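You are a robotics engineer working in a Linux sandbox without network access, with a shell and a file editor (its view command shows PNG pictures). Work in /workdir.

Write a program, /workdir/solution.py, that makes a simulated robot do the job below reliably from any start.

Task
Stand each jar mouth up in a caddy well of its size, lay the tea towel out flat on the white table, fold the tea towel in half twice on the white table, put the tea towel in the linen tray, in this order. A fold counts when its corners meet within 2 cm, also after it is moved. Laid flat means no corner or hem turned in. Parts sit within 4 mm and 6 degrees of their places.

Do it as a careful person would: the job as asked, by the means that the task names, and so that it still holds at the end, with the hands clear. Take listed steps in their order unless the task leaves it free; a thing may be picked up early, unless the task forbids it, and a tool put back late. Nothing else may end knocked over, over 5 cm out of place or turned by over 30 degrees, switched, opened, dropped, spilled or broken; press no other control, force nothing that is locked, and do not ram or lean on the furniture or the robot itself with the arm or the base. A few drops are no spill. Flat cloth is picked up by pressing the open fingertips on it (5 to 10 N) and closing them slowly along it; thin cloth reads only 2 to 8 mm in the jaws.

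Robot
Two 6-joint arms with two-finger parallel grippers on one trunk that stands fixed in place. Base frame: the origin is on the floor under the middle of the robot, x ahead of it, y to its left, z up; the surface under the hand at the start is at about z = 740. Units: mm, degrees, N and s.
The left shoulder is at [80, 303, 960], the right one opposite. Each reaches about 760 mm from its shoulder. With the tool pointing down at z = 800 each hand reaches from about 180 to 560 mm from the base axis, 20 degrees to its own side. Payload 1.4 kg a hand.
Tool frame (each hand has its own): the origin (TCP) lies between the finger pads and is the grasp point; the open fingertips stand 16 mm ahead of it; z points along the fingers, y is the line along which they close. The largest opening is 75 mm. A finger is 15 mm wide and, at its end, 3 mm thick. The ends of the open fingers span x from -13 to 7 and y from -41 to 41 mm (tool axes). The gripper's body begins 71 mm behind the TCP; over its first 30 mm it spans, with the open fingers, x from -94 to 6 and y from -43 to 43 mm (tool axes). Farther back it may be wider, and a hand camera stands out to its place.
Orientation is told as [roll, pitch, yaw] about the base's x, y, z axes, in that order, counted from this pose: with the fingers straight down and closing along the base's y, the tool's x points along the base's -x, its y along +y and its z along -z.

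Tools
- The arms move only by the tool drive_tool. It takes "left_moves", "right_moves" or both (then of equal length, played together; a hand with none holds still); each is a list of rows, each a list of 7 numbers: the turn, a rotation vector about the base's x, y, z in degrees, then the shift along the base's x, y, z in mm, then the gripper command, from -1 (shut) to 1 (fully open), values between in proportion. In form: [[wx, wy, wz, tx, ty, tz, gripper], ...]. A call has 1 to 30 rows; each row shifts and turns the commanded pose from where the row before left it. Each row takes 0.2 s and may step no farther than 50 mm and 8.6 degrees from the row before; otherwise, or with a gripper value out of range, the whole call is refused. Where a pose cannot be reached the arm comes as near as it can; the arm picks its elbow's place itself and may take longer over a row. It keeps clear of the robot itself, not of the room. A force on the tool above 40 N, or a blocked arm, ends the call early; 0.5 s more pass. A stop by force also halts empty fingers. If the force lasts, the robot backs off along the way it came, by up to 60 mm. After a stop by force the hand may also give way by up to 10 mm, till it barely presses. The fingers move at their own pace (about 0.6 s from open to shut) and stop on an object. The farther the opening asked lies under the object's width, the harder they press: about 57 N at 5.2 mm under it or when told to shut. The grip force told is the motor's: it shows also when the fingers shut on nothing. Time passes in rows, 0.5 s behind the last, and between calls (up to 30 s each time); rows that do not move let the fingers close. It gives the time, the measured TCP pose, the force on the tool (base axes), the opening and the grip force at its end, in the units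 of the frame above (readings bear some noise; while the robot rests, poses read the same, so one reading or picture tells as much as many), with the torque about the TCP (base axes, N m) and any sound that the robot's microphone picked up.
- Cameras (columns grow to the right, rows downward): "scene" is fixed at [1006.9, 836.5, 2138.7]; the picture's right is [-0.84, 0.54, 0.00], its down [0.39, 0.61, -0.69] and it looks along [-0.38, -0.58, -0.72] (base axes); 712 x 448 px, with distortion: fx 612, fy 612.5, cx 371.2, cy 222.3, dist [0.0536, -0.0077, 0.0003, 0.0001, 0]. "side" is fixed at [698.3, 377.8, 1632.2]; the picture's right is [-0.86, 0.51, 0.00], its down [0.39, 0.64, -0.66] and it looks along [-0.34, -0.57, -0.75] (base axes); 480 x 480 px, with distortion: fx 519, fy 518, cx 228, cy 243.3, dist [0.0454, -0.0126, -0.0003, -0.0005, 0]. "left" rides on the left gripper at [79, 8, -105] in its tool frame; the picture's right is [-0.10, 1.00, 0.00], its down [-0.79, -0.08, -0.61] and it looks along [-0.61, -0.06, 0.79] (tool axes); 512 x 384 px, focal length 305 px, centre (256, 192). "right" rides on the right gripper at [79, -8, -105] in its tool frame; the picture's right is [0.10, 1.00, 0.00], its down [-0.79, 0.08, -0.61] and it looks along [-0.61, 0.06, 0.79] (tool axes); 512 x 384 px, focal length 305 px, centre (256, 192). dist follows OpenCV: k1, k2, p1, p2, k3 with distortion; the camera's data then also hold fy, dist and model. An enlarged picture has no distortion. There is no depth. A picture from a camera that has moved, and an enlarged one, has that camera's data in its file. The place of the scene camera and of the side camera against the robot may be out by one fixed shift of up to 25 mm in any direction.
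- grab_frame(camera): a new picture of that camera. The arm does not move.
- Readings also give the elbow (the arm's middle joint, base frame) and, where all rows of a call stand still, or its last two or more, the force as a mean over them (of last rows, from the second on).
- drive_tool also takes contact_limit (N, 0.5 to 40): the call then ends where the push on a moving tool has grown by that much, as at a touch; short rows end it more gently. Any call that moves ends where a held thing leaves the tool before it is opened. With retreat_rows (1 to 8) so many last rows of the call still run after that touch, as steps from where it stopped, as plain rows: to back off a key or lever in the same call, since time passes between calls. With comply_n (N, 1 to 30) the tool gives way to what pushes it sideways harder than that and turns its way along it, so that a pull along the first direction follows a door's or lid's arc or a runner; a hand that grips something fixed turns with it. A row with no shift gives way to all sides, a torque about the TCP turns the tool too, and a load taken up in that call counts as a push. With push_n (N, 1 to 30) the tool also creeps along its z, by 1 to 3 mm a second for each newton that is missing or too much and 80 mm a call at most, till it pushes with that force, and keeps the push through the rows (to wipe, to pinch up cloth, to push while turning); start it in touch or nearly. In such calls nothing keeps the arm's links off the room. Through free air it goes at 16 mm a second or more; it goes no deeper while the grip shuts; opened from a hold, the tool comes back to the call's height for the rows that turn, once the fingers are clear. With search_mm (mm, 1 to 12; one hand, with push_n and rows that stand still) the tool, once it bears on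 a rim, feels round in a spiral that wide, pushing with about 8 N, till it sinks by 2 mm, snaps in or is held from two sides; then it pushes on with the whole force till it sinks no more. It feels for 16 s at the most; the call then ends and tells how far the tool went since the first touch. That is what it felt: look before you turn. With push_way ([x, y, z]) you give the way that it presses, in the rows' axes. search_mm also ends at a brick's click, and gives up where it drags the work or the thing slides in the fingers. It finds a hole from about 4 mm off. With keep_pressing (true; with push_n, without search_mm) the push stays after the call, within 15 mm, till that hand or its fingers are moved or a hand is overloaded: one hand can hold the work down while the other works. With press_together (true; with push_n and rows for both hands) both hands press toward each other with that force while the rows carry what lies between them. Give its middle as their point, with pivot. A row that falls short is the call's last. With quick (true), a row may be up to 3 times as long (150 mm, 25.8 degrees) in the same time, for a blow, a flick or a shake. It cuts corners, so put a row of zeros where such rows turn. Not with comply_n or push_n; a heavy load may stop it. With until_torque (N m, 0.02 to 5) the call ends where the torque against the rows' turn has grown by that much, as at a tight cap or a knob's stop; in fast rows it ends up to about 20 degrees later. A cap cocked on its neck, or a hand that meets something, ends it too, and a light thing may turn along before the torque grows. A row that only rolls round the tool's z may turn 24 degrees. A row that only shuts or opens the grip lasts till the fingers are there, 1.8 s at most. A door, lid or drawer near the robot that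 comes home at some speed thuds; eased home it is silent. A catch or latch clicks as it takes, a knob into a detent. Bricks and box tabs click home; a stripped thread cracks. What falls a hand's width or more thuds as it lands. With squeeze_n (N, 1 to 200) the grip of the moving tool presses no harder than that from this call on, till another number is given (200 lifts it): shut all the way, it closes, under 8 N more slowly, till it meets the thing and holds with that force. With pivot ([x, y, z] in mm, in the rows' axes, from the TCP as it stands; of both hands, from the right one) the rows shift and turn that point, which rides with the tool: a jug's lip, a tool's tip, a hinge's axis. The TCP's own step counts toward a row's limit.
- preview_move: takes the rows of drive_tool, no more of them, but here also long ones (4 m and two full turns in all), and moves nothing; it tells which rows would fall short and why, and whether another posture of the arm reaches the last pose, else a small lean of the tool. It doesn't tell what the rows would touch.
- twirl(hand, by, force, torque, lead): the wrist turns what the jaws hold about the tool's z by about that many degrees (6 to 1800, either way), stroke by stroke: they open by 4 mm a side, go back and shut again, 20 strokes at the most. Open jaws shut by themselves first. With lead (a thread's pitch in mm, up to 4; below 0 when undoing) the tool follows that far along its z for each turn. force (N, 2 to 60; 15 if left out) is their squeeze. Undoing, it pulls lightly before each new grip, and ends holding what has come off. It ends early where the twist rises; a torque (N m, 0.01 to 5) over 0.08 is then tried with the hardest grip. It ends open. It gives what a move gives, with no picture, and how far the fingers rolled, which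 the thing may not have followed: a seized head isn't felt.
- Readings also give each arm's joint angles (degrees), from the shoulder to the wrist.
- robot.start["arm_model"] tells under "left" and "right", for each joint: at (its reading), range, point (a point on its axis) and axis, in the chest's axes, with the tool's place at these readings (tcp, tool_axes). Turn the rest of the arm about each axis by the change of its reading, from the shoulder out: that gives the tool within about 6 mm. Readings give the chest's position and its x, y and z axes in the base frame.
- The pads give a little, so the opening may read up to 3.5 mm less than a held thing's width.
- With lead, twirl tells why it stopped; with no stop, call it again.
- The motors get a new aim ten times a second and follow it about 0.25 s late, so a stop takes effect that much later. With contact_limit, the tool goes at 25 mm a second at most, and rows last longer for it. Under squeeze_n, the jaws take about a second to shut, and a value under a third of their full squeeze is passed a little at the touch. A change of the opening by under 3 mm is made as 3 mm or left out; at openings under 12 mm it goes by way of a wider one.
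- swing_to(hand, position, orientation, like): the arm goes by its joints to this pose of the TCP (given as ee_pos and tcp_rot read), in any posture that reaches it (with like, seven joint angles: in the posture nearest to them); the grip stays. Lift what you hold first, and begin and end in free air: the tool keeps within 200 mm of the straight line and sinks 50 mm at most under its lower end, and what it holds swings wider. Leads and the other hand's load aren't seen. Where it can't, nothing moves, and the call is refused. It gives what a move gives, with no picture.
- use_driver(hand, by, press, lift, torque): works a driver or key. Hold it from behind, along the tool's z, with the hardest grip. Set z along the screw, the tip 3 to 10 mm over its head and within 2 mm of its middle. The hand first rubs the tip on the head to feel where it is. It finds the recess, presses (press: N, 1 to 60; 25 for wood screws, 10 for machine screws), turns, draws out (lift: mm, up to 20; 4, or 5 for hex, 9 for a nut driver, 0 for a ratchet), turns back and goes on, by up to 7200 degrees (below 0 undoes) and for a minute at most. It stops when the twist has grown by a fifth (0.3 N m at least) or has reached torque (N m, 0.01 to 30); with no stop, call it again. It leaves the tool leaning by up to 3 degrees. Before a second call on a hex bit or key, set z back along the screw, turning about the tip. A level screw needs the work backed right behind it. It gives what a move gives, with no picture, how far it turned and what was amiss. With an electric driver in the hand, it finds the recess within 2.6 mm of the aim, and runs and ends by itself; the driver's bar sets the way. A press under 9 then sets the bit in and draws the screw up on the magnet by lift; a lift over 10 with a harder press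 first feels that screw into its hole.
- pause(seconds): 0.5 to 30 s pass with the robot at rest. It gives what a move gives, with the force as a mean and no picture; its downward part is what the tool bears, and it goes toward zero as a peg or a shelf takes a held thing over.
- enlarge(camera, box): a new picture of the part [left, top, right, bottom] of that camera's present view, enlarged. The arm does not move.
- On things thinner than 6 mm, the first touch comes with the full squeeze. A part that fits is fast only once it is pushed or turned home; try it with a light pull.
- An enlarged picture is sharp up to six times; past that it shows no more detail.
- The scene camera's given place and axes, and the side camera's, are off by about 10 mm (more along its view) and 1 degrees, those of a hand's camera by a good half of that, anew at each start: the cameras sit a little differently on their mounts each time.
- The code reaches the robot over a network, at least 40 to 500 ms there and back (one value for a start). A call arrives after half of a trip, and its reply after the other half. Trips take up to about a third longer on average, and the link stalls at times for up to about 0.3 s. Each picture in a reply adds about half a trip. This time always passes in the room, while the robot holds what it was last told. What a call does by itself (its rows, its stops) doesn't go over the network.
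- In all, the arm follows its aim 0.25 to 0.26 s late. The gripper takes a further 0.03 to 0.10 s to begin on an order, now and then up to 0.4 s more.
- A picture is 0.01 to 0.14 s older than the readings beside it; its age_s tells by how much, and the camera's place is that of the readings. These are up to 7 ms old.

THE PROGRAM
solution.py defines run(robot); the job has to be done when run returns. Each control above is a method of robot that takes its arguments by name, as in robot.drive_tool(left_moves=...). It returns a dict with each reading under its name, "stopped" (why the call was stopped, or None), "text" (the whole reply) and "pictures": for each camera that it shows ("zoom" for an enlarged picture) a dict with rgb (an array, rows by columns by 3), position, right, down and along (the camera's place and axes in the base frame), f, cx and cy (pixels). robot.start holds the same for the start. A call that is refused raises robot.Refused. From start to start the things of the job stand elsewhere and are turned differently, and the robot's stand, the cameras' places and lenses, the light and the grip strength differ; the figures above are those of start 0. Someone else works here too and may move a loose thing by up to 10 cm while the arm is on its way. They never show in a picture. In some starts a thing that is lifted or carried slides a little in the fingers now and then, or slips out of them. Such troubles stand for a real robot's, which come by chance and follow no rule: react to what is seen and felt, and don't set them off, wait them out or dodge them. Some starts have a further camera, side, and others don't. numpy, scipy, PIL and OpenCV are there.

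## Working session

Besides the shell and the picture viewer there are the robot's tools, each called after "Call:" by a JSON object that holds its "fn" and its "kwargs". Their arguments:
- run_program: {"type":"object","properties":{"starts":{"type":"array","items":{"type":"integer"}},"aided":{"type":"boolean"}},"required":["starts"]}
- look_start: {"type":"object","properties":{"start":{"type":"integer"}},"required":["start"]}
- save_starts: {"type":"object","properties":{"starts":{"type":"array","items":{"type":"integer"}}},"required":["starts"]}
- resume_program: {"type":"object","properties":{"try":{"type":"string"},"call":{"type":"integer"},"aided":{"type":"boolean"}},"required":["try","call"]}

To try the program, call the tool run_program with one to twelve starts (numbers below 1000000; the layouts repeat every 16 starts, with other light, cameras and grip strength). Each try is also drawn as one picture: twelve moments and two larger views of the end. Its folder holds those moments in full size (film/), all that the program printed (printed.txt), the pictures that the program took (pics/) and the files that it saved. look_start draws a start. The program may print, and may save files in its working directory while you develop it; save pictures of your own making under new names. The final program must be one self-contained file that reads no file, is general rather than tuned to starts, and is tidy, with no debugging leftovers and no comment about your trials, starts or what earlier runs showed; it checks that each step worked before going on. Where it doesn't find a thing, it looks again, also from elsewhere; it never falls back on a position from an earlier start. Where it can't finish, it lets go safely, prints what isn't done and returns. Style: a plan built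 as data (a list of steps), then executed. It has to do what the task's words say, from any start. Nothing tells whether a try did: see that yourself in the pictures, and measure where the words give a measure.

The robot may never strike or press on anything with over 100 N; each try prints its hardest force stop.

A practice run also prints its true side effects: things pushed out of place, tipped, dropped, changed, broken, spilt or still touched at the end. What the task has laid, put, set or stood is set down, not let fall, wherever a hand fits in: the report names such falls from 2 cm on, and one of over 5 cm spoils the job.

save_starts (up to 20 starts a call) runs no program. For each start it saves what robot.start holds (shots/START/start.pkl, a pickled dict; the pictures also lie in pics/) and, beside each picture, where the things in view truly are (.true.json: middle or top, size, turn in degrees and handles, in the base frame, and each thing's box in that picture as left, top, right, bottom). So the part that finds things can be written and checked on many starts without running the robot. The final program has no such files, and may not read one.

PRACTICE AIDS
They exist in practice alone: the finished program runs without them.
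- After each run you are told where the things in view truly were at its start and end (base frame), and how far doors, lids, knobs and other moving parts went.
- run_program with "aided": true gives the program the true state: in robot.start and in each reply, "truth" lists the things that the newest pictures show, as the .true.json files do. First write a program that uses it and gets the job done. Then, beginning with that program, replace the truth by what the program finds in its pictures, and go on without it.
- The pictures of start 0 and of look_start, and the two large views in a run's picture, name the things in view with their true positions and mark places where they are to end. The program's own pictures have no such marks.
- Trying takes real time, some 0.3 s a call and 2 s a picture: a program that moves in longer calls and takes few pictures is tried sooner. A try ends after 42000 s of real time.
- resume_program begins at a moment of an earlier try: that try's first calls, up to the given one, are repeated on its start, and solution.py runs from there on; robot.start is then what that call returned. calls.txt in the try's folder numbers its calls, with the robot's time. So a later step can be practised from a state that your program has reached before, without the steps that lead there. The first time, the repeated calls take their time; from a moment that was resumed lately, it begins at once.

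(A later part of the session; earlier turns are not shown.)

```bash
cd /workdir; cat src/70_towel_see.py; cat src/80_plan.py; cat dev/kit3.py; cat dev/x_r.py; cat dev/x_full.py
```

```text
# -------------------------------------------------------------------------------- seeing the towel

TOWEL_LENGTH, TOWEL_WIDTH, CLOTH_Z = 388.0, 310.0, TABLE_Z + 2
TOWEL_AREA = TOWEL_LENGTH * TOWEL_WIDTH
OUTLINE_STEP = 4.0
CHECK, STRIPE = 39.3, 8.6


def blue_cells(grid, view, shown):
    """Those of the cells shown that are clearly bluer than the white table, with the stripes between them."""
    shade = np.log(grid.map(view, blur(view.rgb, 0.8), CLOTH_Z) + 12)
    tint = shade[..., 2] - shade[..., 0]
    tint -= np.clip(np.percentile(np.append(tint[shown], 0), 25), -0.25, 0.08)
    level = np.clip(0.45 * np.median(np.append(tint[shown & (tint > 0.2)], 1)), 0.14, 0.22)
    blue = cv2.morphologyEx(np.uint8(shown & (tint > level)), cv2.MORPH_OPEN, disc(1))
    return cv2.morphologyEx(blue, cv2.MORPH_CLOSE, disc(7))


def shaded_cells(grid, eye, box, top):
    """The cells of the table that a box covers or hides from an eye."""
    corners = at_height(box.corners, top)
    shadow = eye + (corners - eye) * (eye[2] - TABLE_Z) / max(eye[2] - top, 20)
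    hull = cv2.convexHull(grid.to_cells(np.vstack([corners, shadow])).astype(np.int32))
    return cv2.fillConvexPoly(np.zeros(grid.points.shape[:2], np.uint8), hull, 1) > 0


def thread_directions(colours):
    """The direction of the towel's check in each cell, as a complex number of four times its angle."""
    down, right = np.gradient(blur(np.log(colours[..., 0] + 20), 1.0))
    slope = right + 1j * down
    return slope ** 4 / (abs(slope) ** 3 + 1e-9)


def cloth_and_bare(room, grid, view):
    """The cells in which a view shows the towel, and those in which it shows that the towel is not."""
    shown = grid.shown(view, CLOTH_Z) & ~shaded_cells(grid, view.position, room.caddy, SAFE_HEIGHT)
    blue = blue_cells(grid, view, shown & (room.table.outside(grid.points) < -5))
    return blue, cv2.erode(np.uint8(shown), disc(3)) & (1 - blue)


def side_lengths(corners):
    return norm(np.roll(corners, -1, axis=0) - corners)


def evenly_spaced(ring):
    ring = np.vstack([ring, ring[0]])
    way = np.concatenate([[0], np.cumsum(norm(np.diff(ring, axis=0)))])
    return resample(ring, way, np.arange(0, way[-1] + 1e-6, OUTLINE_STEP))


def with_pale_border(outline, views):
    """The outline of the blue, widened as far as the stripes that cross it go on."""
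    def smooth(values, length):
        return gaussian_filter1d(values, length / OUTLINE_STEP, axis=0, mode="wrap")

    outline, offsets = smooth(outline, 3), np.arange(-5.0, 14)
    normals = left_of(unit(np.roll(outline, 3, axis=0) - np.roll(outline, -3, axis=0)))
    points = at_height(outline[:, None] + offsets[:, None] * normals[:, None], CLOTH_Z)
    echo = np.zeros(points.shape[:2])
    for view in views:
        red = sample(np.where(view.unhidden(), np.log(view.rgb[..., 0] + np.float32(20)), np.nan), view.project(points))
        stripes = red - smooth(red, 10)
        echo += np.where(np.isfinite(stripes).all(axis=1, keepdims=True), stripes * stripes[:, :1], 0)
    echo = smooth(echo, 14)
    border = np.minimum.accumulate(echo > 0.3 * echo[:, :1], axis=1).sum(axis=1) + offsets[0] - 1
    return evenly_spaced(outline + median_filter(np.maximum(border, 0), 21, mode="wrap")[:, None] * normals)


@dataclass
class Hem:
    """A straight stretch of the outline; `flaw` tells by how much it is unlike a whole side of the towel."""
    start: np.ndarray
    end: np.ndarray
    alignment: float
    flaw: float


@dataclass
class Patch:
    """The part of the uppermost cloth round a spot, which counts from a corner along its two hems.

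    The check ends in a pale stripe at those hems that face the way `pale`, and in blue at the others.
    """
    corner: np.ndarray
    hems: np.ndarray
    pale: np.ndarray
    spot: tuple = (26, 26)

    def locate(self, view, reach=15):
        """How well a view shows the check near there (1 at best), and by how much it lies off."""
        steps = np.arange(-48.0 - reach, 49 + reach)
        own = np.stack(np.meshgrid(steps, steps), axis=-1) + self.spot
        is_stripe = -own * np.sign(self.hems @ self.pale) % CHECK < STRIPE
        check = blur(np.where(is_stripe, 0.3, 1).prod(axis=-1) * (own > 0).all(axis=-1), 1.2)
        inner = np.s_[reach:-reach, reach:-reach]
        pixels = view.project(self.corner + own[inner] @ self.hems)
        shown = np.float32(sample(view.unhidden(), pixels, 0) > 0.9)
        if (shown * check[inner]).sum() < 500:
            return 0.0, np.zeros(3)
        shade = np.log(sample(blur(view.rgb, 0.6), pixels, 0) + 12)
        match = np.nan_to_num(cv2.matchTemplate(check, shade[..., 2] - shade[..., 0], cv2.TM_CCOEFF_NORMED, mask=shown), posinf=0)
        return match.max(), (reach - np.array(np.unravel_index(match.argmax(), match.shape))[::-1]) @ self.hems


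class Towel:
    """The towel's outline on the table, anticlockwise: where some view shows it and none shows bare table."""

    def __init__(self, room, views):
        self.room, self.views, self.grid = room, views, Grid(room.table.middle, 560, 2)
        grid = self.grid
        cloth, bare = np.max([cloth_and_bare(room, grid, view) for view in views], axis=0)
        blue = cv2.morphologyEx(cv2.morphologyEx(cloth & (1 - bare), cv2.MORPH_OPEN, disc(1)), cv2.MORPH_CLOSE, disc(7))
        contours, _ = cv2.findContours(blue, cv2.RETR_EXTERNAL, cv2.CHAIN_APPROX_NONE)
        contour = max(contours, key=cv2.contourArea, default=np.zeros((1, 1, 2), np.int32))[::-1, 0]
        self.share_seen = cv2.dilate(bare, disc(5))[contour[:, 1], contour[:, 0]].mean()
        self.outline = with_pale_border(evenly_spaced(at_height(grid.to_room(contour), TABLE_Z)), views)
        self.area = cv2.contourArea(np.float32(self.outline[:, :2]))
        self.mask = cv2.fillPoly(0 * blue, [np.rint(grid.to_cells(self.outline)).astype(np.int32)], 1)
        self.points = at_height(grid.points[self.mask > 0], TABLE_Z)
        self.middle, self.footprint = self.points.mean(axis=0), grid.points[::7, ::7][self.mask[::7, ::7] > 0]

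    def depth(self, points):
        """How far points lie inside the outline."""
        inside = cv2.distanceTransform(self.mask, cv2.DIST_L2, 5)
        return self.grid.cell * sample(inside, self.grid.to_cells(points), 0)

    def has_moved(self, view):
        """Whether a view shows bare table where the towel was, or, if that lay flat, cloth beside it."""
        cloth, bare = cloth_and_bare(self.room, self.grid, view)
        beside = 1 - cv2.dilate(self.mask, disc(14 if self.raggedness < 15 else 60))
        return (bare & cv2.erode(self.mask, disc(11)) | cloth & beside & cv2.dilate(self.mask, disc(40))).sum() > 200

    @property
    def sides(self):
        """The lengths of the sides, in two pairs of a short and a long one."""
        return np.sort(side_lengths(self.corners).reshape(2, 2))

    @property
    def raggedness(self):
        """How far the outline strays from the four-sided figure that fits it."""
        sides = np.linspace(self.corners, np.roll(self.corners, -1, axis=0), 80).reshape(-1, 1, 3)
        distances = norm(sides - self.outline)
        return max(distances.min(axis=0).max(), distances.min(axis=1).max())

    def corner_patches(self, pale, z=CLOTH_Z):
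        sides = np.roll(self.corners, -1, axis=0) - self.corners
        ways = unit(sides - np.roll(sides, 2, axis=0))
        return [Patch(at_height(corner, z), np.array([ways[i], -ways[i - 1]]), pale) for i, corner in enumerate(self.corners)]

    def pale_way(self):
        """The way from the flat towel's middle to the corner at which its two pale hems meet."""
        return max(unit(self.corners - self.middle), key=lambda pale: sum(
            patch.locate(view)[0] for patch in self.corner_patches(pale) for view in self.views))

    def tips(self):
        """The points of the outline that stand out most, the farthest first."""
        tips = []
        for point in self.outline[np.argsort(-norm(self.outline - self.middle))]:
            if all(norm(point - tip) > 110 for tip in tips):
                tips.append(point)
        return tips

    def hems(self):
        """The straight stretches of the outline, with how well each runs along the check."""
        count, spans = len(self.outline), np.arange(int(1.4 * TOWEL_LENGTH / OUTLINE_STEP))
        ahead = self.outline[(np.arange(count)[:, None] + spans) % count] - self.outline[:, None]
        bulge = np.tril(abs(left_of(unit(ahead)) @ np.swapaxes(ahead, 1, 2))).max(axis=2)
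        merit = (norm(ahead) - 3 * bulge) * (bulge < 3 + 0.04 * norm(ahead))
        threads, hems = self.grid.merge(self.views, CLOTH_Z, thread_directions)[self.mask > 0], []
        while merit.max() > 110:
            first, span = np.unravel_index(merit.argmax(), merit.shape)
            start, along, length = self.outline[first], unit(ahead[first, span]), norm(ahead[first, span])
            offset = (np.arange(count)[:, None] - first) % count
            merit[(offset < span - 3) | (offset + spans > count + 3)] = 0
            x, y = (self.points - start) @ along, (self.points - start) @ left_of(along)
            band = threads[(x > 0) & (x < length) & (y > bulge[first, span] + 5) & (y < 70)]
            alignment = (band.sum() * np.exp(-4j * bearing(along))).real / (abs(band).sum() + 1e-9)
            overhang = np.ptp(np.append(x[y < 60], [0, length])) - length
            shortfall = min(abs(length + 8 - side) for side in (TOWEL_WIDTH, TOWEL_LENGTH))
            hems.append(Hem(start, start + length * along, alignment, overhang + shortfall))
        return hems

    @cached_property
    def corners(self):
        """The corners, anticlockwise, of the four-sided figure that fits the outline."""
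        corners = at_height(cv2.boxPoints(cv2.minAreaRect(np.float32(self.outline[:, :2]))), TABLE_Z)
        for _ in range(3):
            normals = left_of(unit(np.roll(corners, -1, axis=0) - corners))
            nearest = abs(self.outline @ normals.T - (corners * normals).sum(axis=1)).argmin(axis=1)
            if np.bincount(nearest, minlength=4).min() < 5:
                break
            lines = np.array([cv2.fitLine(np.float32(self.outline[nearest == side, :2]), cv2.DIST_HUBER, 0, 0.01, 0.01)
                              for side in range(4)])[..., 0]
            lines = np.cross(at_height(lines[:, 2:], 1.0), at_height(lines, 0.0))
            crossings = np.cross(np.roll(lines, 1, axis=0), lines)
            if abs(crossings[:, 2]).min() < 0.7:
                break
            corners = at_height(crossings / crossings[:, 2:], TABLE_Z)
        return corners


def see_towel(station, near=None):
    """Looks for the towel around some points, and all over the table if it is not wholly there."""
    room, views = station.room, []
    for attempt in range(4):
        points = table_points(room.table, 45)
        if near is not None:
            points = points[norm(points[:, None, :2] - near[:, :2]).min(axis=1) < 70]
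        views += station.overlook(station.arms, points)
        if attempt == 1:
            station.park(showing=points)
        if attempt < 2:
            views += station.watch(surroundings(points, 40))
        towel = Towel(room, views)
        near = towel.footprint if towel.area > 0.1 * TOWEL_AREA else None
        if near is not None and towel.share_seen > 0.98 - 0.15 * attempt:
            room.towel = near
            return towel
    raise Trouble("the tea towel is not in sight")


# ---------------------------------------------------------------------------------------- the plan

@dataclass
class Step:
    """A part of the job. If it fails and has tries left, the work goes on `back` steps before it."""
    aim: str
    action: Callable
    tries: int = 1
    back: int = 0


def make_plan(station):
    towel = TowelWork(station)
    return [
        Step("find the things on the table", partial(survey, station), tries=3),
        Step("stand the jars in the caddy", partial(stand_jars, station)),
        Step("lay the tea towel out flat", towel.spread, tries=2),
        Step("fold the tea towel in half", towel.halve, tries=4, back=1),
        Step("fold the tea towel in half again", towel.quarter, tries=3, back=2),
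        Step("put the tea towel in the linen tray", towel.stow, tries=3, back=3),
        Step("take the hands clear", station.park, tries=2),
    ]


def run(robot):
    station = Station(robot)
    plan, done = make_plan(station), 0
    while done < len(plan):
        step = plan[done]
        try:
            step.action()
            done += 1
        except (Trouble, ValueError, IndexError, cv2.error) as trouble:
            step.tries -= 1
            with suppress(Trouble):
                station.let_go()
                station.park()
            if not step.tries:
                print(f"Not done: {'; '.join(step.aim for step in plan[done:-1] or plan[-1:])} ({trouble}).")
                return
            done -= step.back
def towel_truth(st,robot):
    t=robot.known['tea towel']; f=truth_map(st,robot)
    return np.array([f(c) for c in t['own_corners']])
def draw_towel(st,tw,name,true=None,haul=None):
    g=Grid(tw.middle,280,1.25); im=np.dstack([g.merge(tw.views,CLOTH_Z,lambda c:c[...,k]) for k in (2,1,0)])
    im=np.ascontiguousarray(np.clip(im*1.1,0,255).astype(np.uint8)); P=lambda p:tuple(g.to_cells(p).round().astype(int).tolist())
    for p in tw.outline: cv2.circle(im,P(p),0,(0,255,255),1)
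    for a,b,al in [(h.start,h.end,h.alignment) for h in tw.hems()]:
        cv2.line(im,P(a),P(b),(0,200,0) if al>.4 else (0,0,255),1); cv2.putText(im,'%.0f %.2f'%(norm(b-a),al),P((a+b)/2-left_of(unit(b-a))*25-[40,0,0]),0,.45,(0,0,0),1)
    if true is not None:
        for k,c in enumerate(true): cv2.circle(im,P(c),3,(255,0,255),-1); cv2.putText(im,'%d:%.0f'%(k,c[2]-740),P(c),0,.45,(255,0,255),1)
    if haul:
        for p in haul.pulls.values(): u=heading(p.outward[0])*p.kind.opening/2; s=p.track[0]+p.kind.lead*heading(p.outward[0]); cv2.line(im,P(s-u),P(s+u),(0,100,255),3); cv2.line(im,P(p.track[0]),P(p.track[-1]),(0,100,255),1)
    cv2.putText(im,name[:-4],(3,14),0,.5,(0,0,220),1); cv2.imwrite(name,im)
def kind_name(k): return next((n for n,v in globals().items() if isinstance(v,Pinch) and (v.opening,v.lead,v.drop)==(k.opening,k.lead,k.drop)),'?').replace('_PINCH','')
def show_haul(h):
    return '%s %s c%.1f gap%.0f turn%.0f '%(type(h).__name__,kind_name(h.pulls[h.arms[0]].kind),h.cost,min(h.mutual_gap,999),h.turn/DEG)+' '.join('%s %s>%s'%(p.arm.name[0],p.track[0,:2].astype(int),p.track[-1,:2].astype(int)) for p in h.pulls.values())
def restore(robot,path):
    import types
    m=types.ModuleType('sol'); sys.modules['sol']=m; m.__dict__.update({k:v for k,v in globals().items() if isinstance(v,type)})
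    st,known=pickle.load(open(path,'rb')); st.rig.robot=robot; robot.known={**known,**robot.known}; return st
def take_over(robot,path):
    st=restore(robot,path)
    for a in st.arms: a.take(robot.start); a.opening=a.width; st.rig.resync(a)
    return st
FILM=[]
def film(st,around,cams,label='',name='film1.png',cols=5):
    for c in cams:
        v=st.look(st.cameras[c.strip('!')]) if c.endswith('!') else st.look(st.cameras[c],around) if c in st.cameras else None
        im=np.zeros((234,312,3),np.uint8)
        if v:
            x=v.rgb[0:255,86:426] if c.endswith('!') else v.rgb; k=min(312/x.shape[1],234/x.shape[0]); x=cv2.resize(x,None,fx=k,fy=k,interpolation=cv2.INTER_AREA)[:234,:312]; im[:x.shape[0],:x.shape[1]]=x[...,::-1]
        cv2.putText(im,f'{label} {c}',(3,14),0,.5,(0,0,220),1); FILM.append(im)
    r=FILM+[0*FILM[0]]*(-len(FILM)%cols); cv2.imwrite(name,np.vstack([np.hstack(r[i:i+cols]) for i in range(0,len(r),cols)]))
def local(c,way): return ((c-c.mean(0))@np.array([way,left_of(way),UP]).T).round().astype(int).tolist()
def gaps(c):
    d=norm(c[:,None]-c); return [int(round(d[i,j])) for i,j in ((0,1),(3,2),(0,3),(1,2),(0,2),(1,3))]
def state(st):
    if not SPY.truth: return ()
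    c=towel_truth(st,SPY); return (c-[0,0,740]).round().astype(int).tolist(),gaps(c)
def grips(h): return [(a.name[0],a.width,round(a.grip_force)) for a in h.arms]
def variant():
    n=int(open('/tmp/variant').read()); open('/tmp/variant','w').write(str(n+1)); say('VARIANT',n); return n
def watch_work(st,filming=True):
    """logging around the real code"""
    def seen(tw,*a,**k):
        tw.tag='t%03d'%SPY.n; c=towel_truth(st,SPY) if SPY.truth else None; draw_towel(st,tw,tw.tag+'.png',c); st.last_towel=tw
        r=tw.tag,'area %.2f seen %.2f rag %.0f'%(tw.area/TOWEL_AREA,tw.share_seen,tw.raggedness),'sides',side_lengths(tw.corners).round()
        if SPY.truth: r+=('true',gaps(c),(c[:,2]-740).round(),'err',norm(tw.corners[:,None,:2]-c[:,:2]).min(0).round(),SPY.known['tea towel'].get('lies_open'))
        save(st,tw.tag); return r
    trace('see_towel',seen)
    def sight(h,arm):
        mark=h.pulls[arm].mark
        if not mark: return 0*UP
        m,s=mark.locate(st.look(st.cameras[arm.name])); t=''
        if SPY.truth: c=towel_truth(st,SPY); t=((c[np.argsort(norm(c-mark.corner))[:2]]-mark.corner)@mark.hems.T).round().tolist()
        say('sight',arm.name,round(float(m),2),(mark.hems@s).round(1),'true corners',t); return s*(m>.6)
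    Haul.sight=sight
    def shot(h,label,cams):
        if filming and not isinstance(h,Slide): film(st,surroundings(at_height(np.mean([p.track[-1] for p in h.pulls.values()],0),TABLE_Z),190),cams,label)
    miss=lambda h,arms,k:[(a.tip-a.tip_at(h.posture(a,k))).round().astype(int).tolist() for a in arms]
    trace('pinch',lambda r,h,arms:(shot(h,'shut',[arms[0].name+'!']),miss(h,arms,1),grips(h),*state(st))[1:],Haul)
    trace('gather',lambda r,h,arms,k:...,Haul)
    trace('carry',lambda r,h:(miss(h,h.arms,-2),grips(h),*state(st)),Haul)
    def wrap_run(C):
        old=C.run
        def run(h,towel):
            say('HAUL',show_haul(h))
            if getattr(towel,'tag',0) and C is not Hooking: draw_towel(st,towel,towel.tag+'.png',towel_truth(st,SPY) if SPY.truth else None,h)
            try: old(h,towel)
            except Trouble as e: say('haul TROUBLE',e); raise
            shot(h,'free',[h.arms[0].name+'!'] if C is Hooking else ['scene'])
            if SPY.truth:
                way=unit(at_height(h.pulls[h.arms[-1]].sweep,0.)+1e-6); c=towel_truth(st,SPY); say('done',*state(st),grips(h) if C is Hooking else '',('local',local(c,way)) if np.ptp(c,axis=0).max()<80 else '')
        C.run=run
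    for C in (Haul,Slide,Hooking,Doubling): wrap_run(C)
    trace('send',lambda r,*a,**k:r and r[:150] or ...,Rig)
def lenient():
    FLAT.least=(285,365); FLAT.raggedness=20; HALVED.least,HALVED.most,HALVED.raggedness=(170,285),(215,335),25
    QUARTERED.least,QUARTERED.most,QUARTERED.raggedness=(110,140),(200,240),40
def experiment(robot):
    st=take_over(robot,'/workdir/runs/026_start1/t325.pk'); watch_work(st); lenient()
    tw=see_towel(st,np.array([[450.,0]])+square_steps(150,50)[:,:2]); h=best_haul(st,doublings(st,tw,np.array([0,1.,0])),1)
    old=Haul.stretch
    def stretch(h,a,b):
        old(h,a,b); say('top',round(norm(h.arms[0].tip-h.arms[1].tip)),*state(st)); film(st,surroundings(at_height((h.arms[0].tip+h.arms[1].tip)/2,TABLE_Z),100,170),['scene','side'],'top')
    Haul.stretch=stretch
    h.run(tw); st.park(); c=towel_truth(st,SPY); film(st,surroundings(c.mean(0)+[75,90,0],125),['scene','side'],'free'); film(st,surroundings(c.mean(0),45),['scene'],'end')
LENIENT,MAX_HAULS=True,10
class Enough(Exception): pass
def corner_gaps(c):
    d=norm(c[:,None]-c); return [int(d[i,j]) for i,j in ((0,1),(3,2),(0,3),(1,2),(0,2),(1,3))]
def instrument(robot,st):
    aided=bool(robot.truth)
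    if aided: trace_jars(robot,st); film_hauls(robot,st)
    def seen(tw,*a,**k):
        c=towel_truth(st,robot) if aided else None; tw.tag='t%03d'%robot.n; draw_towel(st,tw,tw.tag+'.png',c); q=tw.corners; st.last_towel=tw
        r=(tw.tag,'area %.2f seen %.2f rag %.0f'%(tw.area/TOWEL_AREA,tw.share_seen,tw.raggedness),'sides',side_lengths(q).round())
        if aided: r+=('true',corner_gaps(c),(c[:,2]-740).round(),'err',norm(q[:,None,:2]-c[:,:2]).min(0).round(),robot.known['tea towel'].get('lies_open'))
        save(st,tw.tag); return r
    trace('see_towel',seen)
    trace('run',lambda r,*a:...,Haul)
    moved=Towel.has_moved; alarm=[False]
    def has_moved(tw,view):
        cloth,bare=cloth_and_bare(tw.room,tw.grid,view); r=moved(tw,view)
        n=int((bare&cv2.erode(tw.mask,disc(11))).sum()),int((cloth&(1-cv2.dilate(tw.mask,disc(14)))&cv2.dilate(tw.mask,disc(40))).sum())
        if r or n[0]>20: say('has_moved',r,n)
        if r: r=alarm[0]=not alarm[0]
        return r
    Towel.has_moved=has_moved
    old=TowelWork.haul; count=[0]
    def haul(self,choices):
        count[0]+=1
        if count[0]>MAX_HAULS: raise Enough()
        return old(self,choices)
    TowelWork.haul=haul
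    trace('best_haul',lambda h,*a:h and (show_haul(h),[k for k,v in globals().items() if v is h.kind]))
def experiment(robot):
    plain=make_plan
    def traced_plan(st):
        instrument(robot,st); plan=plain(st)
        for k,step in enumerate(plan):
            def action(f=step.action,step=step,k=k):
                say('STEP',step.aim)
                try: f()
                except Trouble as e: say('STEP FAILED',e); raise
                except Enough: raise
                except Exception: print(traceback.format_exc()); raise
                save(st,'step%d'%k)
            step.action=action
        return plan
    globals()['make_plan']=traced_plan
    if LENIENT:
        FLAT.raggedness=18
        HALVED.least,HALVED.most,HALVED.raggedness=(170,285),(215,335),25
        QUARTERED.least,QUARTERED.most,QUARTERED.raggedness=(110,140),(200,240),40
    try: real_run(robot)
    except Enough: say('ENOUGH')
```

```bash
cd /workdir; cat src/10_arm.py src/20_rig.py
```

```text
# --------------------------------------------------------------------------------------------- arm

SHOULDER_OUT, UPPER_ARM, FOREARM, WRIST_LINK = 20.0, 264.0, 252.25, 74.0
FOREARM_BEND = 13.76 * DEG
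WRIST_TO_TCP = np.array([44.0, 0.0, 166.4])
JOINT_LOW = np.array([-146, -86, 24, -87, -87, -117]) * DEG
JOINT_HIGH = np.array([146, 116, 172, 87, 87, 117]) * DEG
JOINT_RESERVE = np.array([6, 5, 7, 3, 5, 3]) * DEG
LEAST_WRIST_OUT = 80.0
STIFFNESS = np.array([80.0, 80.0, 80.0, 10.0, 10.0, 10.0])  # N m per radian of lag
FRICTION_LAG = np.array([0.35, 0.75, 0.5, 0.8, 0.8, 0.85]) * DEG
FRICTION_PER_LOAD = np.array([0, 0.05, 0.08, 0, 0, 0]) * DEG
GEAR_PLAY = np.array([0.19, 0.04, 0.05, 0.08, 0.06, 0.05]) * DEG
SAG_PER_LOAD = np.array([0, 0.05, 0.05, 0.45, 0.45, 0]) * DEG
FULL_OPENING = 75.0
FINGERTIP = np.array([0.0, 0.0, 16.0])
CAMERA_MOUNT = {
    "left": (np.array([79.3, 7.9, -104.7]), from_rotvec(np.array([-28.45, -31.37, 91.73]) * DEG)),
    "right": (np.array([79.3, -7.9, -104.7]), from_rotvec(np.array([-30.55, -27.72, 81.1]) * DEG)),
}

# Balls (x, y, z, radius; tool axes) that cover the hand. A finger's y counts from its pad.
FINGER_BALLS = np.array([
    [-1, 1.5, 13, 3], [4, 2, 6, 3], [-11, 2, 5, 3], [2, 4, -12, 5], [-20, 4, -13, 5],
    [-1, 8, -34, 8], [-36, 8, -33, 8], [-6, 12, -58, 13], [-42, 12, -57, 13], [-80, 12, -61, 13]])
HAND_BALLS = np.array([
    [-20, -22, -85, 28], [-20, 22, -85, 28], [-68, -22, -85, 28], [-68, 22, -85, 28],
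    [-50, 0, -122, 42], [-44, 0, -166, 36], [-44, 0, -205, 38],
    [88, 0, -117, 27], [52, 0, -126, 12], [18, 0, -136, 12]])
LIMB_RADII = np.array([46, 46, 46, 46, 46, 46, 46, 66, 52, 50, 46])
FINGER_COUNT = 2 * len(FINGER_BALLS)
HAND_COUNT = FINGER_COUNT + len(HAND_BALLS)

TRUNK_MIDDLE, TRUNK_HALF = np.array([57.0, 0.0]), np.array([123.0, 463.0])
TRUNK_BOTTOM, TRUNK_TOP = 838.0, 892.0
MAST_PLACE, MAST_RADIUS = np.array([-40.0, 0.0]), 35.0


class Arm:
    """Kinematics of one arm, with what has been learnt of its joints and its camera.

    Joint angles are the true ones unless a name says `read`. The motors' readings differ from
    them by fixed offsets, by sag under gravity and by gear play.
    """

    def __init__(self, name, reading):
        self.name = name
        self.side = 1 if name == "left" else -1
        self.base = np.array([60.0, 300.0 * self.side, 960.0])
        self.offset = np.zeros(6)
        self.mount_error = np.zeros(6)
        self.sense = np.zeros(6)
        self.friction = np.ones(6)
        self.take(reading)
        self.aim = self.read.copy()
        self.opening = self.width

    def take(self, reading):
        position = np.array(reading[self.name + "_ee_pos"], float)
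        turn = Rotation.from_euler("xyz", reading[self.name + "_tcp_rot"], degrees=True)
        self.read = self.inverse(position, turn.as_matrix() @ attitude(0, 0))
        self.angles = list(reading[self.name + "_joint angles"])
        self.width = reading[self.name + "_width"]
        self.grip_force = reading[self.name + "_grip_force"]
        self.force = np.array(reading[self.name + "_ft_force"], float)

    @property
    def joints(self):
        return self.to_true(self.read, self.sense)

    @property
    def pose(self):
        return self.forward(self.joints)

    @property
    def tip(self):
        return self.tip_at(self.joints)

    def tip_at(self, q):
        position, tool = self.forward(q)
        return position + tool @ FINGERTIP

    def to_true(self, read, sense):
        return read + self.offset + SAG_PER_LOAD * self.gravity_load(read) - GEAR_PLAY * sense

    def to_read(self, joints, sense):
        return joints - self.offset - SAG_PER_LOAD * self.gravity_load(joints) + GEAR_PLAY * sense

    def dead_band(self, joints):
        """How far each joint trails its command while it moves."""
        return self.friction * (FRICTION_LAG + FRICTION_PER_LOAD * abs(self.gravity_load(joints)))

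    def chain(self, q):
        """A point on each joint's axis, those axes, and the tool's pose."""
        q = np.moveaxis(np.asarray(q, float), -1, 0)
        swivel = turn_about(2, q[0])
        out, across = swivel[..., 0], swivel[..., 1]

        def link(length, pitch):
            return length * (np.sin(pitch)[..., None] * out + np.cos(pitch)[..., None] * UP)

        shoulder = self.base + SHOULDER_OUT * out
        elbow = shoulder + link(UPPER_ARM, q[1])
        wrist = elbow + link(FOREARM, q[1] + q[2] - FOREARM_BEND)
        pitched = swivel @ turn_about(1, q[1] + q[2] + q[3])
        hub = wrist + WRIST_LINK * pitched[..., 2]
        tool = pitched @ turn_about(0, q[4]) @ turn_about(2, q[5])
        points = np.stack([self.base + 0 * out, shoulder, elbow, wrist, hub, hub], axis=-2)
        axes = np.stack([swivel[..., 2], across, across, across, pitched[..., 0], tool[..., 2]], -2)
        return points, axes, hub + tool @ WRIST_TO_TCP, tool

    def forward(self, q):
        return self.chain(q)[2:]

    def inverse(self, position, tool):
        """Joint angles for tool poses; the elbow comes out straight where they are too far."""
        hub = position - tool @ WRIST_TO_TCP - self.base
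        swivel = bearing(hub)
        local = turn_about(2, -swivel) @ tool
        pitch = np.arctan2(local[..., 0, 2], local[..., 2, 2]) % (2 * np.pi)
        out = norm(hub[..., :2]) - SHOULDER_OUT - WRIST_LINK * np.sin(pitch)
        up = hub[..., 2] - WRIST_LINK * np.cos(pitch)
        cosine = (out ** 2 + up ** 2 - UPPER_ARM ** 2 - FOREARM ** 2) / (2 * UPPER_ARM * FOREARM)
        bend = np.arccos(np.clip(cosine, -1, 1))
        shoulder = np.arctan2(out, up) - np.arctan2(
            FOREARM * np.sin(bend), UPPER_ARM + FOREARM * np.cos(bend))
        elbow = bend + FOREARM_BEND
        return np.stack([swivel, shoulder, elbow, pitch - shoulder - elbow,
                         np.arcsin(np.clip(-local[..., 1, 2], -1, 1)),
                         np.arctan2(local[..., 1, 0], local[..., 1, 1])], axis=-1)

    def reach_tip(self, tip, tool):
        """Joint angles that bring the point between the fingertips to `tip`."""
        return self.inverse(tip - tool @ FINGERTIP, tool)

    def shift_tip(self, q, shift):
        """Postures like q with the fingertips shifted; the hand leans over where the joints would run out."""
        leans = np.outer(np.arange(0, 40, 2), [1, -1]).reshape(-1, *[1] * q.ndim) * DEG
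        postures = self.reach_tip(self.tip_at(q) + shift, self.forward(q + leans * np.eye(6)[3])[1])
        slack = np.minimum(self.slack(postures), np.minimum(self.slack(q), 0) - DEG)
        return np.take_along_axis(postures, slack.argmax(axis=0)[None, ..., None], axis=0)[0]

    def slack(self, q):
        """The least angle that any joint has left of its working range; below 0 out of reach."""
        read = q - self.offset
        pitches = np.cumsum(read[..., 1:4], axis=-1) - [0, FOREARM_BEND, 0]
        wrist_out = SHOULDER_OUT + np.sin(pitches) @ [UPPER_ARM, FOREARM, WRIST_LINK]
        ranges = np.minimum(read - JOINT_LOW, JOINT_HIGH - read) - JOINT_RESERVE
        return np.minimum(ranges.min(axis=-1), (wrist_out - LEAST_WRIST_OUT) / UPPER_ARM)

    def jacobian(self, q, point):
        """How a point that rides on the tool shifts, and how the tool turns, with each joint."""
        points, axes, _, _ = self.chain(q)
        return np.vstack([np.cross(axes, point - points).T, axes.T])

    def gravity_load(self, q):
        """The torque of the arm's own weight on each joint, in N m."""
        points, axes, _, tool = self.chain(q)
        middles = (points[..., 1:4, :] + points[..., 2:5, :]) / 2
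        links = [(middles[..., 0, :], 1.5, 2), (middles[..., 1, :], 1.0, 3),
                 (middles[..., 2, :], 0.8, 4), (points[..., 4, :] + 70 * tool[..., 2], 0.8, 6)]
        load = np.zeros(np.shape(q))
        for middle, mass, carriers in links:
            moment = np.cross(middle[..., None, :] - points, -9.81e-3 * mass * UP)
            load[..., :carriers] += (moment * axes).sum(axis=-1)[..., :carriers]
        return load

    def camera_in_tool(self):
        place, axes = CAMERA_MOUNT[self.name]
        return place + self.mount_error[:3], from_rotvec(self.mount_error[3:]) @ axes

    def camera(self, q):
        position, tool = self.forward(q)
        place, axes = self.camera_in_tool()
        return position + tool @ place, tool @ axes

    def balls(self, q, opening):
        """Centres and radii of balls that cover the fingers, the hand and the arm, in this order."""
        points, axes, position, tool = self.chain(q)
        finger = FINGER_BALLS + [0, opening / 2, 0, 0]
        hand = np.vstack([finger, finger * [1, -1, 1, 1], HAND_BALLS])
        shoulder, elbow, wrist, hub = np.moveaxis(points[..., 1:5, :], -2, 0)
        crest = elbow + 55 * unit(np.cross(wrist - elbow, axes[..., 2, :]))
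        limb = [hub - 65 * axes[..., 4, :]]
        limb += [wrist + t * (crest - wrist) for t in np.linspace(0, 1, 6)]
        limb += [elbow + t * (shoulder - elbow) for t in np.linspace(0, 0.6, 4)]
        centres = position[..., None, :] + hand[:, :3] @ np.swapaxes(tool, -1, -2)
        return (np.concatenate([centres, np.stack(limb, axis=-2)], axis=-2),
                np.concatenate([hand[:, 3], LIMB_RADII]))

    def own_gap(self, centres, radii):
        """Distance from the hand to the arm's own shoulder."""
        return (norm(centres - self.base) - radii)[..., :HAND_COUNT].min(axis=-1) - 80


# ------------------------------------------------------------------------------------------ motion

ROW_SHIFT, ROW_TURN, ROWS_PER_CALL = 48.0, 8.3 * DEG, 30


def row_lengths(arm, joints):
    """The length of each step of a joint path, in rows at full speed."""
    position, tool = arm.forward(joints)
    turn = norm(to_rotvec(tool[1:] @ np.swapaxes(tool[:-1], 1, 2)))
    swing = abs(np.diff(joints, axis=0)).max(axis=1) / 1.3
    return np.maximum(norm(np.diff(position, axis=0)) / ROW_SHIFT, np.maximum(turn, swing) / ROW_TURN)


def resample(values, stations, wanted):
    return np.stack([np.interp(wanted, stations, column) for column in np.transpose(values)], axis=1)


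class Rig:
    """Moves the two arms along joint paths, making up for the friction of their soft joints."""

    def __init__(self, robot):
        self.robot = robot
        self.arms = [Arm(name, robot.start) for name in ("left", "right")]

    def other(self, arm):
        return self.arms[arm is self.arms[0]]

    def call(self, control, **arguments):
        try:
            reply = getattr(self.robot, control)(**arguments)
        except self.robot.Refused as refusal:
            raise Trouble(f"{control} was refused: {refusal}") from refusal
        if "left_ee_pos" in reply:
            for arm in self.arms:
                arm.take(reply)
        return reply

    def send(self, aims, openings=None, **options):
        """Commands, for each arm, a series of joint aims (as read), one row each, and perhaps of openings.

        Returns why the arms did not get through it, if they did not.
        """
        series = {}
        for arm, joints in aims.items():
            jaws = np.full(len(joints), arm.opening) if openings is None else openings
            series[arm] = np.column_stack([[arm.aim, *np.clip(joints, JOINT_LOW, JOINT_HIGH)], [jaws[0], *jaws]])
        while True:
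            lengths = np.max([row_lengths(arm, s[:, :6]) for arm, s in series.items()], axis=0)
            if lengths.max() <= 1:
                break
            steps = np.hstack([0] + [i + np.arange(1, n + 1) / n for i, n in enumerate(lengths // 1 + 1)])
            series = {arm: resample(s, np.arange(len(s)), steps) for arm, s in series.items()}
        for first in range(0, len(lengths), ROWS_PER_CALL):
            parts = {arm: s[first:first + ROWS_PER_CALL + 1] for arm, s in series.items()}
            reply = self.call("drive_tool", **options, **{arm.name + "_moves": self.rows(arm, part) for arm, part in parts.items()})
            for arm, part in parts.items():
                arm.aim, arm.opening = part[-1, :6], part[-1, 6]
            fault = reply["stopped"] or next((key for key in reply if "out of reach" in key), None)
            if fault:
                for arm in self.arms:
                    self.resync(arm)
                if "left the tool" in fault:
                    raise Slip("something slipped from the fingers")
                return fault
        return None

    @staticmethod
    def rows(arm, series):
        position, tool = arm.forward(series[:, :6])
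        turns = to_rotvec(tool[1:] @ np.swapaxes(tool[:-1], 1, 2)) / DEG
        grips = np.clip(2 * series[1:, 6] / FULL_OPENING - 1, -1, 1)
        return np.column_stack([turns, np.diff(position, axis=0), grips]).tolist()

    def follow(self, paths, speed=1.0, press=0.0, rest=1, sliding=False, opening=None):
        """Runs equally long joint paths together; `press` is a downward force and `opening` that of the jaws at their end."""
        paths = {arm: np.vstack([arm.joints, path]) for arm, path in paths.items()}
        lengths = np.max([row_lengths(arm, path) for arm, path in paths.items()], axis=0)
        stations = np.concatenate([[0], np.cumsum(lengths + 1e-6)])
        pace = np.concatenate([[0.6], np.ones(int(stations[-1] / (0.92 * speed))), [0.55, 0.2]])
        wanted = stations[-1] * np.cumsum(pace) / pace.sum()
        aims, steady = {}, {}
        for arm, path in paths.items():
            joints = resample(path, stations, wanted)
            senses = self.senses(path[0], joints, arm.sense)
            aim = arm.to_read(joints, senses) + senses * arm.dead_band(joints)
            torque = arm.jacobian(joints[-1], arm.forward(joints[-1])[0])[2] * -press / 1000
            aims[arm] = np.vstack([aim + sliding * torque / STIFFNESS] + [aim[-1] + torque / STIFFNESS] * rest)
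            arm.sense = senses[-1]
            steady[arm] = (joints[-1] - joints[max(len(joints) - 6, 0)]) * arm.sense > 3 * DEG
        shares = np.pad(wanted / wanted[-1], (1, rest), constant_values=(0, 1))[:-1]
        fault = self.send(aims, opening and arm.opening + shares * (opening - arm.opening))
        if fault and any(norm(arm.tip - arm.tip_at(path[-1])) > 35 for arm, path in paths.items()):
            raise Trouble(f"a move fell short: {fault}")
        if not (press or fault):
            for arm, moved in steady.items():
                ratio = (arm.aim - arm.read) * arm.sense / arm.dead_band(arm.read)
                arm.friction[moved] *= np.clip(ratio[moved], 0.6, 1.6) ** 0.2

    @staticmethod
    def senses(start, joints, sense):
        """The direction in which each joint is travelling at each point of a path."""
        farthest, senses = start, []
        for q in joints:
            sense = np.where(abs(q - farthest) > 0.08 * DEG, np.sign(q - farthest), sense)
            farthest = np.where((q - farthest) * sense > 0, q, farthest)
            senses.append(sense)
        return np.array(senses)

    def settle(self, goals, within=1.0, point=FINGERTIP, tries=4):
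        """Nudges sticking joints till a point on each tool is that near to where it should be."""
        for _ in range(tries):
            aims = {}
            for arm, goal in goals.items():
                (position, tool), (wanted, axes) = arm.pose, arm.forward(goal)
                error = goal - arm.joints
                near = norm(position + tool @ point - wanted - axes @ point) < within
                if near and abs(error).max() < within * 0.8 * DEG:
                    continue
                moving = abs(error) > 0.07 * DEG
                sense = np.where(moving, np.sign(error), arm.sense)
                reversal = (sense - arm.sense) * (0.85 * arm.dead_band(goal) + GEAR_PLAY)
                aims[arm] = [arm.aim + moving * error + reversal] * 2
                arm.sense = sense
            if not aims:
                return
            self.send(aims)

    def set_jaws(self, openings, **options):
        for arm, opening in openings.items():
            arm.opening = opening
        self.send({arm: [arm.aim] * 2 for arm in openings}, **options)

    def resync(self, arm):
        """Makes the command known again after a call that has shifted it by itself."""
        position, tool = arm.forward(arm.read)
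        angles = Rotation.from_matrix(tool @ attitude(0, 0).T).as_euler("xyz", degrees=True)
        arm.aim, arm.sense = arm.read.copy(), np.zeros(6)
        self.call("swing_to", hand=arm.name, position=position.tolist(), orientation=angles.tolist(),
                  like=arm.angles)

    def wait(self, seconds):
        self.call("pause", seconds=seconds)
```

```bash
cd /workdir; cat src/45_room.py src/50_station.py; cat src/00_head.py; cat dev/r2.sh
```

```text
# ---------------------------------------------------------------------------------------- the room

SAFE_RADIUS, SAFE_HEIGHT = 490.0, TABLE_Z + 105


class Room:
    """What is known to stand around the robot."""

    def __init__(self):
        self.table = self.tray = self.caddy = self.jars = None
        self.towel = np.zeros((0, 2))

    @property
    def free_wells(self):
        return [well for well in range(len(WELL_PLACES)) if all(jar.well != well for jar in self.jars)]

    def move_caddy(self, place):
        self.caddy.place[:] = place
        for jar in self.jars:
            if jar.well is not None:
                jar.foot = well_foot(self.caddy, jar.well)

    def from_towel(self, points):
        """Level distance from points to the towel, as it was last seen."""
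        return KDTree(self.towel).query(points[..., :2])[0]

    def open_table(self, points):
        """How far the bare table reaches round points on it."""
        return np.min([self.free_space(points), self.tray.outside(points), -self.table.outside(points)], axis=0)

    def before_wall(self, points):
        """How far points lie short of the wall, which runs along the table's far edge."""
        away = self.table.axes[:, 1] * np.sign(self.table.axes[:, 1] @ self.table.middle)
        return TABLE_HALF[1] - (points - self.table.middle) @ away

    def free_space(self, points, ignore=()):
        """Distance from points to the nearest thing, the table's top aside."""
        height = points[..., 2]
        beside = abs(points[..., :2] - TRUNK_MIDDLE) - TRUNK_HALF
        gaps = [outside_prism(outside_prism(beside[..., 0], beside[..., 1]),
                              np.maximum(height - TRUNK_TOP, TRUNK_BOTTOM - height)),
                norm(points[..., :2] - MAST_PLACE) - MAST_RADIUS - 30]
        if self.table:
            gaps.append(self.before_wall(points))
        if self.caddy and self.caddy not in ignore:
            gaps.append(outside_prism(self.caddy.outside(points), height - CADDY_TOP))
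        if self.tray:
            gaps.append(outside_prism(abs(self.tray.outside(points) + 2) - 2, height - TRAY_TOP))
        if self.jars is None:
            gaps.append(height - SAFE_HEIGHT)
        for jar in self.jars or ():
            if jar not in ignore:
                gaps.append(jar.distance(points))
        return np.min(gaps, axis=0)

    def clearance(self, arm, joints, opening=FULL_OPENING, ignore=(), lift=0.0):
        """Distance from an arm to the nearest thing.

        The fingertips may touch the table, and count as higher by `lift` against all else.
        """
        centres, radii = arm.balls(joints, opening)
        over_table = centres[..., 2] - TABLE_Z + np.where(radii < 6, 25, 0)
        gaps = np.minimum(self.free_space(centres + np.outer(radii < 9, lift * UP), ignore), over_table)
        if not self.table:
            gaps = np.minimum(gaps, SAFE_RADIUS - norm((centres - arm.base)[..., :2]))
        return np.minimum((gaps - radii).min(axis=-1), arm.own_gap(centres, radii))


def gap_between(arm, joints, other, other_joints, openings=(FULL_OPENING, FULL_OPENING)):
    """Distance between the two arms, as they are or, if that is less, as the robot reads them."""
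    return np.minimum(*(ball_gap(*arm.balls(joints - share * arm.offset, openings[0]),
                                 *other.balls(other_joints - share * other.offset, openings[1])) for share in (0, 1)))


def ball_gap(mine, my_radii, theirs, their_radii):
    squares = ((mine ** 2).sum(-1)[..., :, None] + (theirs ** 2).sum(-1)[..., None, :]
               - 2 * mine @ np.swapaxes(theirs, -1, -2))
    return (np.sqrt(np.maximum(squares, 0)) - my_radii[:, None] - their_radii).min(axis=(-1, -2))


# -------------------------------------------------------------------------- getting about, looking

FOLDED = np.array([0, -35, 115, 75, 0, 0]) * DEG


class Station:
    """The robot at its table: safe travel, pictures and the calibration."""

    def __init__(self, robot):
        self.rig, self.random = Rig(robot), np.random.default_rng(0)
        self.arms = self.rig.arms
        hands = {arm.name: arm for arm in self.arms}
        self.cameras = {name: Camera(name, picture, hands.get(name))
                        for name, picture in robot.start["pictures"].items()}
        self.forget()

    def forget(self):
        """Drops all that has been learnt of the room and the cameras."""
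        self.room = Room()
        self.fixed = [camera for camera in self.cameras.values() if not camera.arm]
        self.calibration = Calibration(self.arms, self.cameras.values())

    def clearance(self, arm, joints, opening=FULL_OPENING, ignore=()):
        """Distance from an arm to the room and to the other arm as it stands."""
        other = self.rig.other(arm)
        return np.minimum(self.room.clearance(arm, joints, opening, ignore),
                          gap_between(arm, joints, other, other.joints, (opening, other.width)) - 5)

    def route(self, arm, goal, ignore=()):
        """A joint path to the goal that keeps clear, by way of raised postures if need be."""
        start, opening = arm.joints, max(arm.opening, arm.width)
        ends = self.clearance(arm, np.array([start, goal]), opening, ignore)

        def detours(q):
            position, tool = arm.forward(q)
            poses = [position + 50 * UP, position + 110 * UP, position - 70 * tool[:, 2] + 40 * UP]
            postures = [q] + [arm.inverse(p, tool) for p in poses]
            postures += [q + np.array([swivel * arm.side, -lift, 0, 0, 0, 0]) * DEG
                         for swivel, lift in ((0, 15), (0, 30), (10, 3), (25, 0), (25, 20), (-25, 10))]
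            postures += [np.append(q[0] + swivel * arm.side * DEG, FOLDED[1:]) for swivel in (0, 35)]
            return [p for p in postures if p is q or arm.slack(p) > 0]

        def length(vias):
            return abs(np.diff([start, *vias, goal], axis=0)).max(axis=1).sum()

        narrow = None
        for vias in sorted(itertools.product(detours(start), detours(goal)), key=length):
            legs = zip((start, *vias), (*vias, goal))
            path = np.vstack([np.linspace(a, b, int(abs(b - a).max() / (2.5 * DEG)) + 2) for a, b in legs])
            way = np.concatenate([[0], np.cumsum(norm(np.diff(arm.forward(path)[0], axis=0)))])
            needed = np.minimum(22, np.minimum(ends[0] + 0.1 * way, ends[1] + 0.1 * (way[-1] - way)) - 3)
            gaps = self.clearance(arm, path, opening, ignore)
            if (gaps > needed).all():
                return path
            if narrow is None and (gaps > np.minimum(needed - 3, 10)).all():
                narrow = path
        if narrow is None:
            raise Trouble(f"the {arm.name} arm has no clear way")
        return narrow

    def travel(self, arm, goal, ignore=(), speed=1.0, rest=1):
        if abs(goal - arm.joints).max() > 1.5 * DEG:
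            self.rig.follow({arm: self.route(arm, goal, ignore)}, speed, rest=rest)

    def visit(self, arm, postures):
        """Travels to the first of some postures to which there is a clear way; returns its number."""
        for number, posture in enumerate(postures[:6]):
            try:
                path = self.route(arm, posture)
            except Trouble:
                continue
            if abs(posture - arm.joints).max() > 1.5 * DEG:
                self.rig.follow({arm: path}, rest=2)
            return number
        raise Trouble(f"the {arm.name} arm has no clear way")

    def park(self, *arms, showing=np.zeros((0, 3))):
        """Folds arms away, each where it hides least of some points from the fixed cameras."""
        waiting = list(arms or self.arms)
        for number, arm in enumerate(waiting):
            postures = FOLDED + np.outer([55, 90, 125, 20], [arm.side * DEG, 0, 0, 0, 0, 0])
            centres, radii = arm.balls(postures, arm.width)
            cost = 0.03 * abs(postures - arm.joints).max(axis=1) + [0, 0.03, 0.06, 0.06]
            for camera in self.fixed if len(showing) else ():
                eye = camera.pose()[0]
                beside = norm(np.cross(centres[:, :, None] - eye, unit(showing - eye)))
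                cost += (beside < radii[:, None] + 15).any(axis=1).mean(axis=1)
            try:
                self.visit(arm, postures[np.argsort(cost + 9 * (self.clearance(arm, postures) < 25))])
            except Trouble:
                if number:
                    raise
                waiting += [self.rig.other(arm), arm]

    def let_go(self, *arms):
        """Opens hands and lifts those that are low off whatever is under them."""
        for arm in arms or self.arms:
            if arm.opening < FULL_OPENING:
                self.rig.set_jaws({arm: min(max(arm.width + 18, 45), FULL_OPENING)})
            position, tool = arm.pose
            path = arm.inverse(np.linspace(position, at_height(position, SAFE_HEIGHT + 45), 12), tool)
            path = path[np.minimum.accumulate(arm.slack(path)) > min(arm.slack(arm.joints), 0) - 2 * DEG]
            if position[2] < SAFE_HEIGHT + 35:
                self.rig.follow({arm: path}, speed=0.4)
            arm.opening = FULL_OPENING

    def look(self, camera, around=None):
        """A new view; with points `around`, enlarged to what holds them, or None if they are out of sight."""
        if around is not None:
            pixels = camera.pixels(around, camera.pose())
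            low, high = (np.clip(edge, 0, camera.size).astype(int) for edge in (pixels.min(0), pixels.max(0)))
            if (high - low).min() < 12:
                return None
            if (camera.size / (high - low)).min() > 1.3:
                reply = self.rig.call("enlarge", camera=camera.name, box=[*low.tolist(), *high.tolist()])
                return View(camera, reply["pictures"]["zoom"], self.arms)
        return View(camera, self.rig.call("grab_frame", camera=camera.name)["pictures"][camera.name], self.arms)

    def watch(self, around):
        """Views of some points from the fixed cameras."""
        return [view for view in (self.look(camera, around) for camera in self.fixed) if view]

    def viewpoints(self, arm, points, weights=1.0, margin=15):
        """Clear postures that show much of some points, and how steeply they show each (0: not at all)."""
        camera = self.cameras[arm.name]
        joints = self.random.uniform([-1.1, -0.9, 0.7, 0, -0.6, -1.75], [1.1, 1.2, 2.6, 1.45, 0.6, 1.75], (12000, 6))
        joints[:, 0] += bearing(points.mean(axis=0) - arm.base)
        joints = joints[arm.slack(joints) > 0]
        eyes, axes = arm.camera(joints)
        seen = camera.clear_of_fingers(points, (eyes, axes), margin)
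        best = np.argsort(-(seen * weights).sum(axis=1), kind="stable")[:500]
        best = best[self.clearance(arm, joints[best]) > 28]
        sight = unit(eyes[best, None] - points)
        steepness = seen[best] * sight[..., 2]
        for z in (TRUNK_BOTTOM, TRUNK_TOP):
            crossing = points + sight * (z - points[:, 2:]) / np.maximum(sight[..., 2:], 1e-3)
            steepness *= (abs(crossing[..., :2] - TRUNK_MIDDLE) > TRUNK_HALF).any(axis=-1) | (eyes[best, 2:] < z)
        return joints[best], steepness

    def overlook(self, arms, points, enlarged=False):
        """Views, one for each arm listed, that together show as much of some points as can be."""
        views, times_seen = [], np.zeros(len(points))
        for arm in arms:
            weights = 1 / (1 + 3 * times_seen) ** 2
            joints, steepness = self.viewpoints(arm, points, weights)
            if not steepness.any():
                continue
            gain = np.sqrt(steepness) @ weights * (1 - 0.03 * abs(joints - arm.joints).max(axis=1))
            order = np.argsort(-gain)
            times_seen += steepness[order[self.visit(arm, joints[order])]]
            views.append(self.look(self.cameras[arm.name], surroundings(points, 30) if enlarged else None))
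        return [view for view in views if view]


def surroundings(points, margin, rise=0.0):
    """The corners of boxes around points, for choosing what to enlarge."""
    steps = np.array(list(itertools.product((-margin, margin), (-margin, margin), (0, rise))))
    return (np.reshape(points, (-1, 1, 3)) + steps).reshape(-1, 3)


"""Stands the jars in their caddy, then spreads the tea towel, folds it twice and puts it in the tray.

Lengths are in mm and angles in radians, unless a name says degrees. A pose is a pair of a
position and a rotation matrix, in the robot's base frame.
"""
import itertools
from collections.abc import Callable
from contextlib import suppress
from dataclasses import dataclass, replace
from functools import cache, cached_property, partial

import cv2
import numpy as np
from scipy.interpolate import CubicHermiteSpline
from scipy.linalg import block_diag
from scipy.ndimage import gaussian_filter1d, median_filter
from scipy.spatial import KDTree
from scipy.spatial.transform import Rotation

cv2.setNumThreads(1)

TABLE_Z = 740.0
UP = np.array([0.0, 0.0, 1.0])
DEG = np.pi / 180


class Trouble(Exception):
    """A step did not work out; the message says how."""


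class Slip(Trouble):
    """What a hand held has left its fingers."""


# ---------------------------------------------------------------------------------------- geometry

def norm(v):
    return np.linalg.norm(v, axis=-1)


def unit(v):
    v = np.asarray(v, float)
    return v / np.maximum(norm(v), 1e-9)[..., None]


def at_height(point, z):
    """The point or points with the same x and y, at height z."""
    xy = np.asarray(point, float)[..., :2]
    return np.concatenate([xy, np.broadcast_to(z, xy.shape[:-1])[..., None]], axis=-1)


def heading(angle):
    return np.stack([np.cos(angle), np.sin(angle), np.zeros_like(angle, dtype=float)], axis=-1)


def bearing(v):
    return np.arctan2(v[..., 1], v[..., 0])


def wrap(angle, period=2 * np.pi):
    return (angle + period / 2) % period - period / 2


def turn_about(axis, angle):
    """Rotation matrices about the x (0), y (1) or z (2) axis."""
    angle = np.asarray(angle, float)
    i, j = (axis + 1) % 3, (axis + 2) % 3
    out = np.zeros(angle.shape + (3, 3))
    out[..., axis, axis] = 1
    out[..., i, i] = out[..., j, j] = np.cos(angle)
    out[..., j, i] = np.sin(angle)
    out[..., i, j] = -out[..., j, i]
    return out


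def from_rotvec(v):
    return Rotation.from_rotvec(v).as_matrix()


def to_rotvec(matrix):
    return Rotation.from_matrix(matrix).as_rotvec()


def left_of(way):
    return np.cross(UP, way)


def tilted(tilt):
    """The rotation that leans an upright axis along a level vector, by as much as that is long."""
    return from_rotvec(left_of(tilt))


def tilt_of(axis):
    return unit(at_height(axis, 0.0)) * np.arccos(np.clip(axis[..., 2:], -1, 1))


def attitude(yaw, lean):
    """Tool axes with the fingers leaning from straight down toward the heading `yaw`."""
    return turn_about(2, yaw) @ turn_about(1, np.pi - np.asarray(lean))


def outside_prism(beside, above):
    """Distance from an upright prism, given the distances beside and above it."""
    return np.hypot(np.maximum(beside, 0), np.maximum(above, 0)) + np.minimum(np.maximum(beside, above), 0)


#!/bin/bash
cd /workdir; date; L=$(ls -d runs/*/ | tail -${1:-2}); for d in $L; do echo $d; cat $d/out.txt | dev/c.sh | grep -v "see_towel\|END" | cut -d' ' -f3- | cut -c1-250; done
python3 - $L <<'G'
import sys,cv2,numpy as np
ims=[cv2.imread(d+'film1.png') for d in sys.argv[1:]]; cv2.imwrite('/workdir/view/a.png',np.vstack([i for i in ims if i is not None]))
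G
```

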